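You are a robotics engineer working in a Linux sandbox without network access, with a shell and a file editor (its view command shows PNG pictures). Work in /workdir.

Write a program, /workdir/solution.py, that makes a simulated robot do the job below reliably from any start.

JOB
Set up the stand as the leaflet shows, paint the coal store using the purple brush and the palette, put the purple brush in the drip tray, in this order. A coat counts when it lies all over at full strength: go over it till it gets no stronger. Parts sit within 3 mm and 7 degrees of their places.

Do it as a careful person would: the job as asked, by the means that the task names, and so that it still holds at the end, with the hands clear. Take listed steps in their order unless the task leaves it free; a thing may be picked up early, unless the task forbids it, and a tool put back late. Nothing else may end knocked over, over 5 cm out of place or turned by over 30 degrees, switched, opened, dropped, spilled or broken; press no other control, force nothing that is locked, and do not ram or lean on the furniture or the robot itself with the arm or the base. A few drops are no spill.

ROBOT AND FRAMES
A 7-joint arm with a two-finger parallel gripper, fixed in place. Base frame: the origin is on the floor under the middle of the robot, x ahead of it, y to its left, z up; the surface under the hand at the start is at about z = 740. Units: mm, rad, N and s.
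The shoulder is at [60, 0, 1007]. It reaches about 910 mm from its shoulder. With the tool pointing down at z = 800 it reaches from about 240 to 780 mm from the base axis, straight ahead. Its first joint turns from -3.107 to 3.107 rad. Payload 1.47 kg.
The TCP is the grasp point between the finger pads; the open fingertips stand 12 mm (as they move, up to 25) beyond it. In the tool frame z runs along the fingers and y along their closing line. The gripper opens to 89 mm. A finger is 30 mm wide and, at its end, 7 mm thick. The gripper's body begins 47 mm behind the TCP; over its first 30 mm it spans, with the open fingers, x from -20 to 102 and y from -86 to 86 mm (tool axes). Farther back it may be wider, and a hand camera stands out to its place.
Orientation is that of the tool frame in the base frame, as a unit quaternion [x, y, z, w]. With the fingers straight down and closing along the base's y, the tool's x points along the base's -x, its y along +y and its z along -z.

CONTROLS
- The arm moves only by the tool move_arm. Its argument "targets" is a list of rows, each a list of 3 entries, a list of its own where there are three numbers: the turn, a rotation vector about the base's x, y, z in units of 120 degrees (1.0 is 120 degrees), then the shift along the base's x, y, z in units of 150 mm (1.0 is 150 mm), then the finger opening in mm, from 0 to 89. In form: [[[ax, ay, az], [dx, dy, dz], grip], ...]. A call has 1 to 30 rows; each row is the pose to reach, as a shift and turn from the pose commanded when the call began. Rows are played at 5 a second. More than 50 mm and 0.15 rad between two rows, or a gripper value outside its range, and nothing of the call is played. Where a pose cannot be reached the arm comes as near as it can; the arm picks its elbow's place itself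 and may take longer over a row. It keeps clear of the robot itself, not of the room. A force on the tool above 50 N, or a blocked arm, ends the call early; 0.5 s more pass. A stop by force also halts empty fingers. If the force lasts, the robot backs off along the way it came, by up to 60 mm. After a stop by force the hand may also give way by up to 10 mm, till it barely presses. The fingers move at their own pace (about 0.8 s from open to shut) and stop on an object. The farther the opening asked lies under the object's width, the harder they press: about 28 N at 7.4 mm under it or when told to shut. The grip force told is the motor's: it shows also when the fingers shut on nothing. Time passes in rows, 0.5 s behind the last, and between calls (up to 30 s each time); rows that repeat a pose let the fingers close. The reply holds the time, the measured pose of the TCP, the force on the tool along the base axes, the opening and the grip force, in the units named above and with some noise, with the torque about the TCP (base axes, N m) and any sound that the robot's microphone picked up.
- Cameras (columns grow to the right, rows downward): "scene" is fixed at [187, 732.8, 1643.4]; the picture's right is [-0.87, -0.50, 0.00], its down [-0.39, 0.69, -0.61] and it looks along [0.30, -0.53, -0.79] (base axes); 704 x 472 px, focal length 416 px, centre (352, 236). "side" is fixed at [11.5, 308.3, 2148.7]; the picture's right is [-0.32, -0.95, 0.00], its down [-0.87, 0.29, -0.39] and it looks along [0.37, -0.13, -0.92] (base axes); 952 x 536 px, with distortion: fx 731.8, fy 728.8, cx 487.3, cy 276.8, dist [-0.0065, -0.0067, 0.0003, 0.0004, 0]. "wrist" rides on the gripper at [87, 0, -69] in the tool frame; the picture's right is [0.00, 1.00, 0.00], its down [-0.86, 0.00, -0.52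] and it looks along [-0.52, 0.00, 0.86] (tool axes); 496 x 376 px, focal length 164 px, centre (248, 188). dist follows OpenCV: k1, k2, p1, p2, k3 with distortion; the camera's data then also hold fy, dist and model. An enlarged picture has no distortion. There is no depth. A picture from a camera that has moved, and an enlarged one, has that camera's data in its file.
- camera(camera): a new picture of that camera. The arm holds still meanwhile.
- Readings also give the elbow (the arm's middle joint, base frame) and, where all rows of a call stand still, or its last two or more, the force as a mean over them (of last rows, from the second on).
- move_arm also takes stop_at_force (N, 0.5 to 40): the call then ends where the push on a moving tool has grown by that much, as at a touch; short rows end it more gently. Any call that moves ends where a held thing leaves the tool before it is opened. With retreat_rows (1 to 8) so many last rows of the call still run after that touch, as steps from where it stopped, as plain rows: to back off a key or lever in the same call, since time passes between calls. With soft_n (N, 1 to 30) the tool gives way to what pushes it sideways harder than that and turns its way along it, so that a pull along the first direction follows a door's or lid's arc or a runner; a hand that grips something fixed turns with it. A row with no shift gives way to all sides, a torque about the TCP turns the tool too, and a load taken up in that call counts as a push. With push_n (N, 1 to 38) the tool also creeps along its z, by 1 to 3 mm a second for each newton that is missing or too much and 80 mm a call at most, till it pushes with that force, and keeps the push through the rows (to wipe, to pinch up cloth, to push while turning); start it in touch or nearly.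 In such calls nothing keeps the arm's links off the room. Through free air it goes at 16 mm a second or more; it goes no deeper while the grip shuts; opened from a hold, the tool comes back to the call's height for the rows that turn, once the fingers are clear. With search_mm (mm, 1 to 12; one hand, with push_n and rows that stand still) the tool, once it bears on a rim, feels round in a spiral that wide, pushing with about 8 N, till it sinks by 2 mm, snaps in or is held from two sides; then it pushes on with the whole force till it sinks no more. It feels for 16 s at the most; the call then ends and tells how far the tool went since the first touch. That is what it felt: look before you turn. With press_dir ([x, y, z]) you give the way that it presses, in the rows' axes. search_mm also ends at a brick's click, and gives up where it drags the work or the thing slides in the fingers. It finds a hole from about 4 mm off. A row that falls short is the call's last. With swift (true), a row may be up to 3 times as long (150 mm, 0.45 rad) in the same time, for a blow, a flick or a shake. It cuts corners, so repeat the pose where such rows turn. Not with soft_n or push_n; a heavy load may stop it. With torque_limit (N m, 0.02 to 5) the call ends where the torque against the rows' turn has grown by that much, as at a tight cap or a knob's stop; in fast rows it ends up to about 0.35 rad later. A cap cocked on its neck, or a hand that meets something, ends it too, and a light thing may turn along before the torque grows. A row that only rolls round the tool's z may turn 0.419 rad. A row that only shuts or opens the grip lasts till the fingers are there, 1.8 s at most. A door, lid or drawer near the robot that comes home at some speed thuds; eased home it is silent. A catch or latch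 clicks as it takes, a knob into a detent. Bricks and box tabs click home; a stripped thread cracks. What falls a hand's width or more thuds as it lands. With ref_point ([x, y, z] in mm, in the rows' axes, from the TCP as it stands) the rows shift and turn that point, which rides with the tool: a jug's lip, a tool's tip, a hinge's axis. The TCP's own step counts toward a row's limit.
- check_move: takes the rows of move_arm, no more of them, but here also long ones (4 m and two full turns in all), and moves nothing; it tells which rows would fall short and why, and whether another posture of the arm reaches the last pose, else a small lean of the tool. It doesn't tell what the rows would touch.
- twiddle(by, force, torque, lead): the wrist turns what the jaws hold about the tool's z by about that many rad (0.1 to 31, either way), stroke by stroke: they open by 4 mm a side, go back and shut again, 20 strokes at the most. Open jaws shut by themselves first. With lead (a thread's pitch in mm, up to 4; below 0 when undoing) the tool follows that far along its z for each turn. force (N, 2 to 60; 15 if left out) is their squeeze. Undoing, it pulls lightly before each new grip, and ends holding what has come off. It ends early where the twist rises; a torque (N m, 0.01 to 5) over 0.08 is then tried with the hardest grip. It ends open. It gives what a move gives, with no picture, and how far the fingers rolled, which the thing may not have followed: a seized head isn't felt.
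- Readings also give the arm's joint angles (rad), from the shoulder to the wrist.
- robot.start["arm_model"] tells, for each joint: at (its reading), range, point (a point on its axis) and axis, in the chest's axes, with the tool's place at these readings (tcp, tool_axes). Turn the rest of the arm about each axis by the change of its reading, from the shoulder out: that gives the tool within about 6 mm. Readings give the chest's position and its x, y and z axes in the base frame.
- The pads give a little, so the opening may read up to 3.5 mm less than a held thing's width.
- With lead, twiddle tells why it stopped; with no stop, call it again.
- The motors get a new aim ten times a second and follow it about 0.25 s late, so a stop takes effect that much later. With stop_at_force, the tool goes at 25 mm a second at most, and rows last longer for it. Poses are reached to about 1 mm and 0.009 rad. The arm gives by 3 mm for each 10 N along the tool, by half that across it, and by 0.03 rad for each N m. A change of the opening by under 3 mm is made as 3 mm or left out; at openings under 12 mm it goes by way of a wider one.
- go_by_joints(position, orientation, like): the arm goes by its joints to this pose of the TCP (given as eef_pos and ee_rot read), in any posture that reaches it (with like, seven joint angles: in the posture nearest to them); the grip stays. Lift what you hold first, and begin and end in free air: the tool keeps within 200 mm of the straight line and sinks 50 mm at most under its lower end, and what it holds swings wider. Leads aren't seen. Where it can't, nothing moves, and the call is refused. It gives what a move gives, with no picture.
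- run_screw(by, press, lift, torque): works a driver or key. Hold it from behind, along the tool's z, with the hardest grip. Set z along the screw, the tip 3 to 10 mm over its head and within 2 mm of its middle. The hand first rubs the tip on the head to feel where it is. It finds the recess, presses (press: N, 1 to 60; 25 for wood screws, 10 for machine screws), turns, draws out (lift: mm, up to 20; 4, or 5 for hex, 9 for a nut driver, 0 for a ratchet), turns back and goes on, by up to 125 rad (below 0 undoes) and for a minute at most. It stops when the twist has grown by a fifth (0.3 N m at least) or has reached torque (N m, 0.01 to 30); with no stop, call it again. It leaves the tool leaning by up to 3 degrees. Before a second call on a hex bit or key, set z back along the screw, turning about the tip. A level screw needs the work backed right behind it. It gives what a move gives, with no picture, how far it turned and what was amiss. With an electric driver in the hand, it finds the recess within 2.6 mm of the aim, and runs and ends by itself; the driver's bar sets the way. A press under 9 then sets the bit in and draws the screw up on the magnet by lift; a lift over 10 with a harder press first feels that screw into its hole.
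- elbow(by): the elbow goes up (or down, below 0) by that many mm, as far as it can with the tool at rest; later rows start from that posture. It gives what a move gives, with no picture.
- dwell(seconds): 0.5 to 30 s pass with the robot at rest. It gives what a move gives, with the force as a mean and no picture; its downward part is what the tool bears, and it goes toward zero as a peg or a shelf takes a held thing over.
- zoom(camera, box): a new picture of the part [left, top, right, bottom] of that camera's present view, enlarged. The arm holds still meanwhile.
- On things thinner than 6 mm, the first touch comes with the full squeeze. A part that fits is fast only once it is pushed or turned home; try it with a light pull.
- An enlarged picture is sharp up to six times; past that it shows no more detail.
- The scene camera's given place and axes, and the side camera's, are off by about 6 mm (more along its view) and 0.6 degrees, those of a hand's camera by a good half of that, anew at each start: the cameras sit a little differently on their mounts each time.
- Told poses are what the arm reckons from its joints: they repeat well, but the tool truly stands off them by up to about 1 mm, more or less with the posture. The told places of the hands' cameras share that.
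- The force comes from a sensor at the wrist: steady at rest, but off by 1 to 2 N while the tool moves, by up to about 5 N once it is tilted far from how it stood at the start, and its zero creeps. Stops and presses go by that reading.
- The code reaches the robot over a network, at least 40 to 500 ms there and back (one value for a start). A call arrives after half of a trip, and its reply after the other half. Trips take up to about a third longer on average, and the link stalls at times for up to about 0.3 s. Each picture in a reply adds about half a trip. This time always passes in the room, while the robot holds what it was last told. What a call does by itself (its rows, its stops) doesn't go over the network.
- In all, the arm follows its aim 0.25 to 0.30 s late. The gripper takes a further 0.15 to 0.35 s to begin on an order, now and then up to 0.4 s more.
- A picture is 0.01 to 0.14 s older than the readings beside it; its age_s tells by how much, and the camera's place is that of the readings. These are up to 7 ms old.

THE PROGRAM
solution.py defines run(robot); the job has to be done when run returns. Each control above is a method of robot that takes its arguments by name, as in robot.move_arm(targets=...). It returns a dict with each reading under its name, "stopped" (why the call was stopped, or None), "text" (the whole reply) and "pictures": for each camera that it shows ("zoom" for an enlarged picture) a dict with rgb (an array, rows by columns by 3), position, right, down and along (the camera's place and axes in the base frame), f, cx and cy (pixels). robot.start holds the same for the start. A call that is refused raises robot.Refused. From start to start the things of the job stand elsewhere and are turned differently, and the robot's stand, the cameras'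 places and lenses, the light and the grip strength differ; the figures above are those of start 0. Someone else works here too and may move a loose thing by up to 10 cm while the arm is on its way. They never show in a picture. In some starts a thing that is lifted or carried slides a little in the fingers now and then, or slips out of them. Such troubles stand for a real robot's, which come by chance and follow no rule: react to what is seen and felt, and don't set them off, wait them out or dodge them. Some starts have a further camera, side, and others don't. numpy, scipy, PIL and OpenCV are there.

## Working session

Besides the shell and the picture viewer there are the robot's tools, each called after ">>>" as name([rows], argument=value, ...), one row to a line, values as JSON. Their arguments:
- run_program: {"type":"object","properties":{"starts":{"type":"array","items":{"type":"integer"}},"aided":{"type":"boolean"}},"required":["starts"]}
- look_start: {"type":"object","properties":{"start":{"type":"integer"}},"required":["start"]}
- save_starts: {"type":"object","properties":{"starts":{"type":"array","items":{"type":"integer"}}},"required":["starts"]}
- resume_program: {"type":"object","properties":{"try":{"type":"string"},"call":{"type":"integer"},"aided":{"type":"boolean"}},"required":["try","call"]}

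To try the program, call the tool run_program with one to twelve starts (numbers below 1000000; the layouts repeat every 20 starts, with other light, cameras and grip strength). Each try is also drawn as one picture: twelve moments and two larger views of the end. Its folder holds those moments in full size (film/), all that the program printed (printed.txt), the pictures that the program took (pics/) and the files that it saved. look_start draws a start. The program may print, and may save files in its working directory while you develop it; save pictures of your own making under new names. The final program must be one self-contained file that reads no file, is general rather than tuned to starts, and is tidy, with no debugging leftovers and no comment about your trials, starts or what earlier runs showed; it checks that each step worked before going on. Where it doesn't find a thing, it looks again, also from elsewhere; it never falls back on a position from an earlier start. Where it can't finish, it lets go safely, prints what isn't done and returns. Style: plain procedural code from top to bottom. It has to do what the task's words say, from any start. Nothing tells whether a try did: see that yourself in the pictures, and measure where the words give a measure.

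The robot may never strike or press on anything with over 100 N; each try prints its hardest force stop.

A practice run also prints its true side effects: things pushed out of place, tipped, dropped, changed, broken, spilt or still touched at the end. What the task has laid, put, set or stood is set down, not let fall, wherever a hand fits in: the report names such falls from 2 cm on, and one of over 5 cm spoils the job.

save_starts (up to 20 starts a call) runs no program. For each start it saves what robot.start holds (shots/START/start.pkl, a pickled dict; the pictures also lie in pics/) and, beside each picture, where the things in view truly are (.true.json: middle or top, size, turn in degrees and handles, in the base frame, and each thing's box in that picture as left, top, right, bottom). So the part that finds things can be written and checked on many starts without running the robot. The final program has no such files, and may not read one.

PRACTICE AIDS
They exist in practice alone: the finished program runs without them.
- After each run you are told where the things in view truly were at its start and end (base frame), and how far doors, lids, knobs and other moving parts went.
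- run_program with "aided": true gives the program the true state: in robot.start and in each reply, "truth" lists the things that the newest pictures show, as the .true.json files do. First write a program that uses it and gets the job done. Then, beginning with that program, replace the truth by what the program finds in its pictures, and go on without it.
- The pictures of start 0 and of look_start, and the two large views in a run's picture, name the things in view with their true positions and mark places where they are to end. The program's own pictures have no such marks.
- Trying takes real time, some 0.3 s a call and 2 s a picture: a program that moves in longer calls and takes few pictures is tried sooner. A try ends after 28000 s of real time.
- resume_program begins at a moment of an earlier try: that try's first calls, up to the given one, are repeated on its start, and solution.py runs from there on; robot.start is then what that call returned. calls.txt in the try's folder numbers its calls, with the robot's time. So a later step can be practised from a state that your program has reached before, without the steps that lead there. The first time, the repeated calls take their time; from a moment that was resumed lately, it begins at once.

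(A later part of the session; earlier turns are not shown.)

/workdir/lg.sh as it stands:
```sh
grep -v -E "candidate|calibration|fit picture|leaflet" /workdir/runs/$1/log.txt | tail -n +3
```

```bash
cd /workdir; sh lg.sh 016_start12 | grep -v -E "travel|CHECK" | cut -c1-200 | sed -E 's/^\[[0-9.]+\] //' | awk '/^touch/{gsub(/touch |under rim |True|False/,""); printf "%s; ", $0; t=1; next} {if(t)print ""; t=0; print}'
```

```text
plan brown pot 0.57 heading 195 tilt 0 width 34 yaw 345
confirm brown pot 0.76 [-0.29 -0.24  0.52] [0. 0. 0.]
confirm brown pot 0.76 [-0.39  0.09  0.21] [0. 0. 0.]
gripped 34.0 27.4 [0.3, 0.5, 0.2]
hold 0.79 [-0.02  0.08 -0.36] [ 0.   -0.03 -0.01] 34.0
hold 0.73 [-0.05  0.08 -0.34] [-0.    0.02 -0.01] 34.0
hold 0.71 [-0.01  0.09 -0.35] [-0.    0.04 -0.01] 34.0
stand here 0.97 [-0.31 -0.04  0.24]
(-1.6, 0) at [-0.68 -0.31] 1.73 ; (-1.2, 0) at [-0.46 -0.22] 2.23 ; (-0.8, 0) at [-0.38 -0.31] 2.23 ; (-0.4, 0) at [-0.28  0.19] 2.33 ; (0, 0) at [-0.18 -0.5 ] 4.23 ; (0.4, 0) at [0.92 0.1 ] 1.73 ; (0.8, 0) at [ 1.02 -0.1 ] 1.63 ; (1.2, 0) at [1.12 0.1 ] 1.63 ; (1.6, 0) at [1.22 0.2 ] 1.43 ; (0, -1.6) at [ 0.43 -0.9 ] 1.93 ; (0, -1.2) at [ 0.63 -1.  ] 2.13 ; (0, -0.8) at [-0.08 -0.9 ] 3.23 ; (0, -0.4) at [ 0.32 -0.4 ] 3.93 ; (0, 0.4) at [-0.08  0.59] 1.93 ; (0, 0.8) at [0.42 0.1 ] 4.33 ; (0, 1.2) at [0.22 1.19] 1.23 ; (0, 1.6) at [0.72 1.99] 0.53 ; 
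hold 0.7 [ 0.01  0.1  -0.35] [-0.    0.05 -0.  ] 34.0
pressed [ 0.58 -0.27  0.78] [ 0.32 -0.76  0.22] [0.2, 0.1, -0.7] [-0.01, 0.04, 0.0] None
pressed [ 0.53 -0.01 -0.22] [ 0.33 -0.51  0.22] [0.9, 0.4, 2.1] [0.03, 0.01, -0.01] None
pressed [ 0.78 -0.32 -0.22] [ 0.27 -0.61  0.22] [0.6, 0.3, 2.5] [0.04, -0.03, -0.01] None
confirm brown pot 0.64 [ 0.22 -0.55 -0.21] [ 0.  0. -0.]
seated [-90.24  49.46   8.3 ] -15.01
      TRUTH stubby brown paint pot [-90.59  50.07  42.82] yaw -116.05 tilt 0 foot [748.0, 818.0]
plan cream pot 0.45 heading 135 tilt 0 width 34 yaw 15
confirm cream pot 0.85 [-0.65 -0.5   0.19] [0. 0. 0.]
confirm cream pot 0.87 [-0.01  0.08  0.1 ] [0. 0. 0.]
gripped 33.2 27.6 [0.1, 0.5, -0.2]
hold 0.87 [-0.03  0.09  0.2 ] [-0.    0.07  0.01] 33.2
hold 0.9 [-0.11  0.09  0.23] [ 0.    0.03 -0.01] 33.2
hold 0.88 [-0.06  0.09  0.23] [0.   0.06 0.01] 33.2
stand here 0.99 [-0.44 -0.27  0.41]
(-1.6, 0) at [-0.87  0.2 ] 1.11 ; (-1.2, 0) at [-1.21 -0.18] 0.81 ; (-0.8, 0) at [-0.36 -0.14] 1.82 ; (-0.4, 0) at [-0.39  0.04] 4.21 ; (0, 0) at [ 0.07 -0.58] 2.02 ; (0.4, 0) at [ 0.66 -0.35] 1.92 ; (0.8, 0) at [0.43 0.26] 4.32 ; (1.2, 0) at [ 0.87 -0.58] 1.42 ; (1.6, 0) at [1.82 0.25] 0.42 ; (0, -1.6) at [-0.04 -0.75] 1.72 ; (0, -1.2) at [ 0.05 -0.8 ] 1.52 ; (0, -0.8) at [ 0.02 -0.43] 3.92 ; (0, -0.4) at [ 0.33 -0.5 ] 3.82 ; (0, 0.4) at [0.25 0.93] 1.31 ; (0, 0.8) at [0.22 0.49] 1.61 ; (0, 1.2) at [0.48 0.34] 1.72 ; (0, 1.6) at [-0.22  1.32] 0.71 ; 
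hold 0.84 [-0.07  0.11  0.23] [0.   0.06 0.01] 33.2
pressed [ 0.03 -0.33  1.48] [-0.23  0.03 -0.2 ] [0.3, 0.7, -0.8] [-0.09, 0.05, 0.0] None
pressed [ 0.22  0.02 -0.02] [ 0.02 -0.02 -0.14] [1.0, 0.6, 3.2] [-0.04, -0.03, 0.01] None
pressed [ 0.22  0.02 -0.02] [ 0.02 -0.02 -0.14] [0.2, 0.4, 2.7] [-0.07, 0.03, 0.0] None
confirm cream pot 0.79 [ 0.16 -0.02 -0.43] [0. 0. 0.]
seated [29.8  49.66  8.46] 15.02
      TRUTH stubby cream paint pot [29.41 49.96 42.82] yaw -42.05 tilt 0 foot [748.0, 818.0]
plan sponge 8.95 heading 0 tilt 30 width 32 yaw 180
confirm sponge 0.91 [0.76 0.99 0.17] [ 0.    0.   -1.14]
confirm sponge 0.82 [0.27 0.38 0.29] [0.   0.   0.03]
gripped 26.0 4.9 [-0.3, 0.5, 1.1]
hold 0.6 [ 0.57 -0.07  0.84] [0.  0.1 0.2] 26.0
hold 0.57 [ 0.58 -0.1   0.85] [0.   0.11 0.28] 26.0
hold 0.65 [ 0.55 -0.07  0.86] [-0.    0.1   0.19] 26.0
stand here 0.99 [ 0.35  0.28 -0.21]
(-1.6, 0) at [3.87 0.68] 2.72 ; (-1.2, 0) at [3.41 0.58] 2.91 ; (-0.8, 0) at [ 4.96 -0.02] 2.42 ; (-0.4, 0) at [ 4.59 -0.32] 2.67 ; (0, 0) at [5.   0.78] 2.56 ; (0.4, 0) at [ 6.26 -0.43] 2.36 ; (0.8, 0) at [5.99 0.27] 2.44 ; (1.2, 0) at [6.17 0.27] 2.54 ; (1.6, 0) at [6.86 0.17] 2.94 ; (0, -1.6) at [ 6.25 -1.73] 2.59 ; (0, -1.2) at [ 4.36 -1.42] 2.66 ; (0, -0.8) at [ 5.49 -0.23] 2.5 ; (0, -0.4) at [ 4.73 -0.42] 2.63 ; (0, 0.4) at [5.32 0.77] 2.4 ; (0, 0.8) at [6.13 0.97] 2.4 ; (0, 1.2) at [5.86 1.17] 2.47 ; (0, 1.6) at [6.08 1.27] 2.49 ; 
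hold 0.68 [ 0.52 -0.    0.78] [-0.    0.09  0.01] 26.0
pressed [-0.85 -0.72  9.88] [-0.04  0.1  -0.16] [-0.8, -0.5, 2.7] [-0.2, -0.09, -0.07] None
pressed [-1.37 -0.92  6.78] [-0.04  0.26 -0.16] [-0.3, -1.1, 0.8] [-0.23, -0.05, -0.02] None
pressed [-0.99 -0.69  3.48] [-0.14  0.16 -0.11] [-0.9, 0.6, 4.1] [-0.2, -0.05, -0.05] None
pressed [-1.65 -1.14  3.18] [-0.19  0.1  -0.21] [-0.7, 0.7, 3.3] [-0.18, -0.06, -0.05] None
pressed [-1.75 -1.14  3.18] [-0.19  0.1  -0.21] [-0.7, 0.8, 3.4] [-0.18, -0.06, -0.05] None
confirm sponge 0.86 [-0.46 -0.68  0.05] [0.   0.   0.02]
seated [-133.89   50.4    13.52] -179.96
      TRUTH dabbing sponge [-134.59   50.11   28.82] yaw 179.95 tilt 0 foot [754.0, 784.0]
plan thimble cup 1.34 heading 105 tilt 0 width 29 yaw 345
confirm thimble cup 0.57 [-0.46 -0.92 -0.12] [0. 0. 0.]
confirm thimble cup 0.61 [-0.14 -0.03 -0.52] [0. 0. 0.]
gripped 29.5 27.4 [0.5, 0.4, 0.0]
hold 0.55 [-0.32  0.07  0.04] [0.   0.02 0.  ] 29.5
hold 0.55 [-0.39  0.02 -0.01] [ 0.   -0.02  0.  ] 29.5
hold 0.55 [-0.43  0.08  0.03] [ 0.   -0.02  0.  ] 29.5
stand here 0.93 [-0.17 -0.33 -0.11]
(-1.6, 0) at [-0.68 -0.09] 3.21 ; (-1.2, 0) at [-0.58 -0.28] 3.62 ; (-0.8, 0) at [-0.86 -0.23] 3.31 ; (-0.4, 0) at [-0.47 -0.24] 3.91 ; (0, 0) at [-0.17 -0.04] 4.01 ; (0.4, 0) at [-0.07 -0.14] 4.11 ; (0.8, 0) at [ 0.53 -0.34] 3.41 ; (1.2, 0) at [1.85 0.36] -0.28 ; (1.6, 0) at [ 0.93 -0.54] 2.31 ; (0, -1.6) at [-0.18 -1.14] 4.61 ; (0, -1.2) at [-0.57 -1.13] 3.41 ; (0, -0.8) at [ 0.63 -0.24] 3.01 ; (0, -0.4) at [ 0.62 -0.64] 4.31 ; (0, 0.4) at [ 0.14 -0.34] 3.41 ; (0, 0.8) at [0.33 0.26] 2.32 ; (0, 1.2) at [0.53 0.47] 1.52 ; (0, 1.6) at [0.84 1.57] 0.02 ; 
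hold 0.57 [-0.37  0.05 -0.05] [0.   0.01 0.  ] 29.5
pressed [-0.72 -0.39  0.19] [ 0.01 -0.08 -0.25] [-0.3, -0.4, 3.6] [-0.04, 0.06, 0.01] None
pressed [-0.5  -0.54  0.19] [ 0.04 -0.19 -0.25] [0.2, 0.3, 2.6] [-0.09, 0.06, 0.01] None
confirm thimble cup 0.58 [ 0.39 -0.54 -0.41] [0. 0. 0.]
seated [-126.01  -10.9    14.16] -15.04
      TRUTH thimble cup [194.42  61.81  12.82] yaw -30.05 tilt 0 foot [740.0, 766.0]
      TRUTH thimble cup [-126.64   -9.89   26.82] yaw 72.95 tilt 0 foot [754.0, 780.0]
plan palette 3.05 heading 270 tilt 0 width 42 yaw 180
confirm palette 0.97 [ 0.83  0.94 -0.03] [ 0.    0.   -0.15]
confirm palette 0.93 [ 0.46  0.05 -0.04] [0.   0.   0.03]
gripped 42.0 27.3 [0.3, 0.2, 0.0]
hold 0.89 [ 0.02  0.22 -0.32] [ 0.   -0.11  0.04] 42.0
hold 0.85 [-0.03  0.24 -0.27] [ 0.   -0.11  0.03] 42.0
hold 0.8 [-0.04  0.26 -0.27] [-0.   -0.13 -0.01] 42.0
stand here 0.98 [0.37 0.62 0.09]
(-1.6, 0) at [-0.72  0.3 ] 1.11 ; (-1.2, 0) at [-0.92  0.2 ] 1.11 ; (-0.8, 0) at [-0.72  0.6 ] 1.01 ; (-0.4, 0) at [-0.52  0.6 ] 1.31 ; (0, 0) at [0.28 0.5 ] 1.41 ; (0.4, 0) at [0.28 0.2 ] 1.41 ; (0.8, 0) at [0.58 0.1 ] 1.61 ; (1.2, 0) at [ 0.28 -0.  ] 1.91 ; (1.6, 0) at [1.58 0.9 ] 0.51 ; (0, -1.6) at [ 0.88 -1.59] 0.71 ; (0, -1.2) at [-0.31 -0.99] 1.71 ; (0, -0.8) at [-0.31 -1.29] 1.41 ; (0, -0.4) at [ 0.29 -0.3 ] 3.81 ; (0, 0.4) at [-0.42  0.9 ] 0.81 ; (0, 0.8) at [ 0.38 -0.1 ] 1.81 ; (0, 1.2) at [0.39 0.7 ] 0.91 ; (0, 1.6) at [-0.42  1.7 ] 0.31 ; 
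hold 0.82 [ 0.01  0.25 -0.29] [ 0.   -0.1  -0.08] 42.0
pressed [-0.17 -0.18 -0.21] [-0.15  0.11 -0.17] [1.2, 1.3, 2.5] [-0.06, 0.04, -0.01] None
pressed [-0.27  0.19 -0.21] [-0.03  0.11 -0.05] [0.9, 1.0, 2.7] [-0.03, 0.04, 0.0] None
confirm palette 0.88 [-0.6  -0.07 -0.36] [0.   0.   0.12]
seated [ 62.24 -32.55  16.02] -179.97
      TRUTH palette [ 61.34 -32.07  24.82] yaw -0.05 tilt 0 foot [756.0, 774.0]
plan beaker 0.88 heading 180 tilt 0 width 44 yaw 315
confirm beaker 0.99 [-0.7  -0.31  0.74] [0. 0. 0.]
confirm beaker 0.91 [ 0.21  0.29 -0.11] [0. 0. 0.]
gripped 43.2 27.5 [0.2, 0.4, -0.1]
hold 0.83 [ 0.21  0.04 -0.36] [ 0.   -0.07 -0.01] 43.2
hold 0.86 [ 0.22  0.04 -0.34] [ 0.   -0.02 -0.01] 43.2
hold 0.91 [ 0.25  0.03 -0.37] [ 0.   -0.02 -0.  ] 43.2
stand here 0.98 [-0.19 -0.46  0.47]
(-1.6, 0) at [-0.85 -0.39] 3.96 ; (-1.2, 0) at [-1.63  0.1 ] 4.27 ; (-0.8, 0) at [-1.42  0.45] 4.37 ; (-0.4, 0) at [-0.78 -0.18] 3.66 ; (0, 0) at [-0.22  0.39] 3.47 ; (0.4, 0) at [-0.28 -0.96] 4.66 ; (0.8, 0) at [-0.07 -0.46] 3.96 ; (1.2, 0) at [ 0.28 -0.1 ] 3.76 ; (1.6, 0) at [ 2.18 -0.57] 0.75 ; (0, -1.6) at [-0.43 -1.38] 3.55 ; (0, -1.2) at [-0.85 -1.24] 4.36 ; (0, -0.8) at [-0.07 -1.3 ] 3.65 ; (0, -0.4) at [-0.21 -0.88] 3.46 ; (0, 0.4) at [-0.5   0.25] 4.07 ; (0, 0.8) at [-0.21 -0.32] 4.36 ; (0, 1.2) at [-0.23  0.79] 4.17 ; (0, 1.6) at [-0.23  1.25] 2.57 ; 
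hold 0.85 [ 0.17  0.02 -0.31] [ 0.    0.02 -0.01] 43.2
pressed [0.23 0.14 3.14] [ 0.03 -0.16  0.23] [-0.7, 0.8, -0.4] [-0.04, 0.06, 0.0] None
pressed [0.3  0.21 0.84] [ 0.03 -0.16  0.23] [-0.4, 0.1, 2.5] [-0.03, 0.13, 0.0] None
pressed [0.23 0.14 0.84] [ 0.03 -0.16  0.23] [-0.7, 0.2, 2.7] [-0.02, 0.08, -0.01] None
confirm beaker 0.9 [ 0.4   0.07 -0.23] [0. 0. 0.]
seated [-62.13 -32.43  11.59] -45.05
      TRUTH brush washing beaker [-62.66 -31.95  35.82] yaw 132.95 tilt 0 foot [752.0, 800.0]
plan handle 1.13 heading 60 tilt 0 width 34 yaw 90
confirm handle 0.91 [-0.32 -1.18 -0.04] [ 0.   0.  -2.6]
confirm handle 0.9 [-0.48  0.2  -0.24] [0.   0.   0.01]
gripped 33.5 27.3 [0.6, 0.8, 0.1]
hold 0.81 [-0.3   0.16  0.06] [-0.    0.05 -0.05] 33.5
hold 0.89 [-0.49  0.14  0.19] [-0.   -0.04 -0.02] 33.5
hold 0.87 [-0.4   0.13  0.07] [ 0.   -0.03  0.06] 33.5
stand here 1.0 [-0.3   0.23 -0.13]
(-1.6, 0) at [-1.16  0.13] 0.2 ; (-1.2, 0) at [-0.21 -0.26] 0.79 ; (-0.8, 0) at [-1.15  0.36] 0.19 ; (-0.4, 0) at [-0.03 -0.36] 1.39 ; (0, 0) at [ 0.49 -0.44] 4.39 ; (0.4, 0) at [ 0.31 -0.56] 4.39 ; (0.8, 0) at [ 0.37 -0.25] 4.59 ; (1.2, 0) at [ 0.82 -0.65] 1.29 ; (1.6, 0) at [ 1.69 -0.13] 0.38 ; (0, -1.6) at [-0.51 -1.74] -0.1 ; (0, -1.2) at [ 0.29 -1.16] 1.09 ; (0, -0.8) at [ 0.37 -0.62] 1.49 ; (0, -0.4) at [ 0.1  -0.32] 1.19 ; (0, 0.4) at [0.06 0.58] 0.98 ; (0, 0.8) at [-0.38  0.27] 0.89 ; (0, 1.2) at [-0.35  0.13] 0.89 ; (0, 1.6) at [0.23 1.75] -0.42 ; 
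hold 0.92 [-0.43  0.14  0.11] [-0.   -0.03 -0.04] 33.5
pressed [-0.13  0.38  6.31] [-0.02  0.25  0.04] [0.4, 0.7, -0.2] [-0.07, 0.06, 0.0] None
pressed [-0.03  0.28  0.41] [-0.02  0.25  0.04] [-0.5, 0.7, 2.9] [-0.12, 0.02, 0.0] None
pressed [0.14 0.32 0.41] [0.04 0.15 0.04] [-0.2, 1.2, 2.8] [-0.17, 0.01, 0.0] None
confirm handle 0.82 [-0.03 -0.06 -0.52] [0.   0.   0.64]
seated [ -0.17 -44.33   5.26] 90.6
      TRUTH wooden painting handle [ -0.68 -44.01  32.82] yaw -0.05 tilt 0 foot [745.0, 802.0]
plan cradle 1.8 heading 0 tilt 0 width 68 yaw 180
confirm cradle 0.99 [-1.22  0.46 -0.76] [0.   0.   0.01]
confirm cradle 1.0 [-0.02  0.26 -0.27] [ 0.  0. -0.]
gripped 68.0 27.6 [-0.3, 0.6, 0.1]
hold 0.94 [-0.26  0.21 -0.15] [ 0.   -0.03  0.04] 68.0
hold 0.95 [-0.33  0.12 -0.13] [ 0.   -0.16  0.02] 68.0
hold 0.94 [-0.31  0.15 -0.12] [ 0.   -0.1   0.09] 68.0
stand here 1.0 [ 0.    0.18 -0.2 ]
base here 0.96 [ 0.03 -0.14  0.  ] [0. 0. 0.]
(-1.6, 0) at [-1.56 -0.52] 1.34 ; (-1.2, 0) at [-1.36 -0.42] 1.74 ; (-0.8, 0) at [-0.36 -0.51] 3.65 ; (-0.4, 0) at [-0.37 -0.11] 3.45 ; (0, 0) at [0.63 0.09] 4.05 ; (0.4, 0) at [0.23 0.09] 4.75 ; (0.8, 0) at [0.13 0.29] 3.95 ; (1.2, 0) at [ 1.43 -0.41] 3.86 ; (1.6, 0) at [ 1.23 -0.21] 4.35 ; (0, -1.6) at [-0.26 -1.41] 4.25 ; (0, -1.2) at [ 0.24 -1.41] 4.05 ; (0, -0.8) at [ 0.13 -0.91] 4.65 ; (0, -0.4) at [-0.07 -0.51] 3.85 ; (0, 0.4) at [0.13 0.19] 4.15 ; (0, 0.8) at [-0.07  0.59] 3.95 ; (0, 1.2) at [-0.27  0.99] 4.45 ; (0, 1.6) at [-0.06  1.39] 2.15 ; 
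hold 0.96 [-0.31  0.16 -0.11] [-0.   -0.1   0.07] 68.0
pressed [ 0.17 -0.16 -0.85] [-0.16 -0.16 -0.33] [0.5, 0.5, 0.8] [-0.05, 0.08, 0.0] None
pressed [ 0.24 -0.27 -0.85] [ 0.08 -0.08 -0.33] [0.5, 0.5, 0.8] [-0.01, 0.04, 0.0] None
confirm cradle 0.99 [ 0.15 -0.57 -0.2 ] [ 0.    0.   -0.41]
seated [ -0.19 -43.73  52.71] -179.81
      TRUTH model cradle [ -0.68 -44.01  59.82] yaw -0.05 tilt 0 foot [793.0, 807.0]
plan coal store 0.61 heading 0 tilt 0 width 60 yaw 180
confirm coal store 0.66 [-1.    0.32 -1.37] [ 0.    0.   -0.24]
confirm coal store 0.65 [-0.23  0.27 -0.23] [ 0.  0. -0.]
gripped 59.2 27.9 [-0.1, 0.7, 0.3]
hold 0.51 [-0.47 -0.06 -0.13] [ 0.   -0.21 -0.17] 59.2
hold 0.51 [-0.52 -0.01 -0.08] [-0.   -0.14 -0.13] 59.2
hold 0.52 [-0.55 -0.06 -0.08] [-0.   -0.17 -0.21] 59.2
stand here 1.0 [ 0.14  0.15 -0.31]
base here 1.0 [ 0.08 -0.03 -0.53] [ 0.    0.   -0.06]
(-1.6, 0) at [-2.01  0.22] -0.27 ; (-1.2, 0) at [-0.64  0.76] 3.93 ; (-0.8, 0) at [-0.93  0.05] 3.43 ; (-0.4, 0) at [-0.94  0.16] 3.73 ; (0, 0) at [-0.54  0.16] 3.63 ; (0.4, 0) at [0.46 0.47] 3.84 ; (0.8, 0) at [0.56 0.27] 3.74 ; (1.2, 0) at [1.27 0.17] 3.04 ; (1.6, 0) at [1.48 0.25] 0.54 ; (0, -1.6) at [-0.52 -1.64] 3.54 ; (0, -1.2) at [ 0.07 -0.94] 3.54 ; (0, -0.8) at [ 0.27 -0.04] 3.34 ; (0, -0.4) at [ 0.37 -0.63] 3.54 ; (0, 0.4) at [0.86 0.47] 3.34 ; (0, 0.8) at [0.26 0.57] 3.74 ; (0, 1.2) at [-0.84  1.15] 3.43 ; (0, 1.6) at [-0.44  2.24] 0.92 ; 
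hold 0.49 [-0.42  0.   -0.1 ] [-0.   -0.1  -0.22] 59.2
pressed [-0.34  0.47  0.36] [ 0.17 -0.12  0.16] [0.2, 0.5, 1.0] [-0.03, -0.04, 0.0] None
pressed [-0.14  0.27  0.36] [ 0.17 -0.12  0.16] [-0.3, 0.0, 3.0] [-0.05, 0.02, 0.0] None
confirm coal store 0.77 [ 0.21  0.27 -0.19] [0.   0.   0.38]
seated [ -0.48 -43.97  62.86] -179.49
      TRUTH coal store [ -0.68 -44.01  96.82] yaw 0.95 tilt 0 foot [803.0, 871.0]
```

```bash
cd /workdir && tail -5 runs/015_start2/calls.txt; tail -6 runs/015_start2/log.txt; ls runs/015_start2/film; ls runs/015_start2 | grep -v -E "^fit|^state"; cat runs/015_start2/printed.txt | tail -3
```

```text
218 370.8 s move_arm
219 373.3 s move_arm
220 374.6 s move_arm
221 374.8 s zoom
222 377.5 s move_arm
[368.7]    fit picture 51
[368.7] confirm palette 0.89 [0.47 0.13 0.06] [ 0.    0.   -0.03]
[373.3] gripped 52.0 19.7 [0.3, -0.2, 0.5]
[374.6] hold [0.76 0.8  0.27 0.23 0.24 0.2 ] [-3.35  0.14  2.37] [ 0.06 -2.22 -0.35] 52.0
[374.6]    fit picture 52
[377.5] TROUBLE stopped in row 6: the held thing left the tool; the commanded pose is now the measured one
00_0s.png
01_17s.png
02_40s.png
03_55s.png
04_90s.png
05_111s.png
06_138s.png
07_167s.png
08_224s.png
09_271s.png
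10_336s.png
11_378s.png
calls.txt
film
film.png
log.txt
pics
printed.txt
solution.py
```

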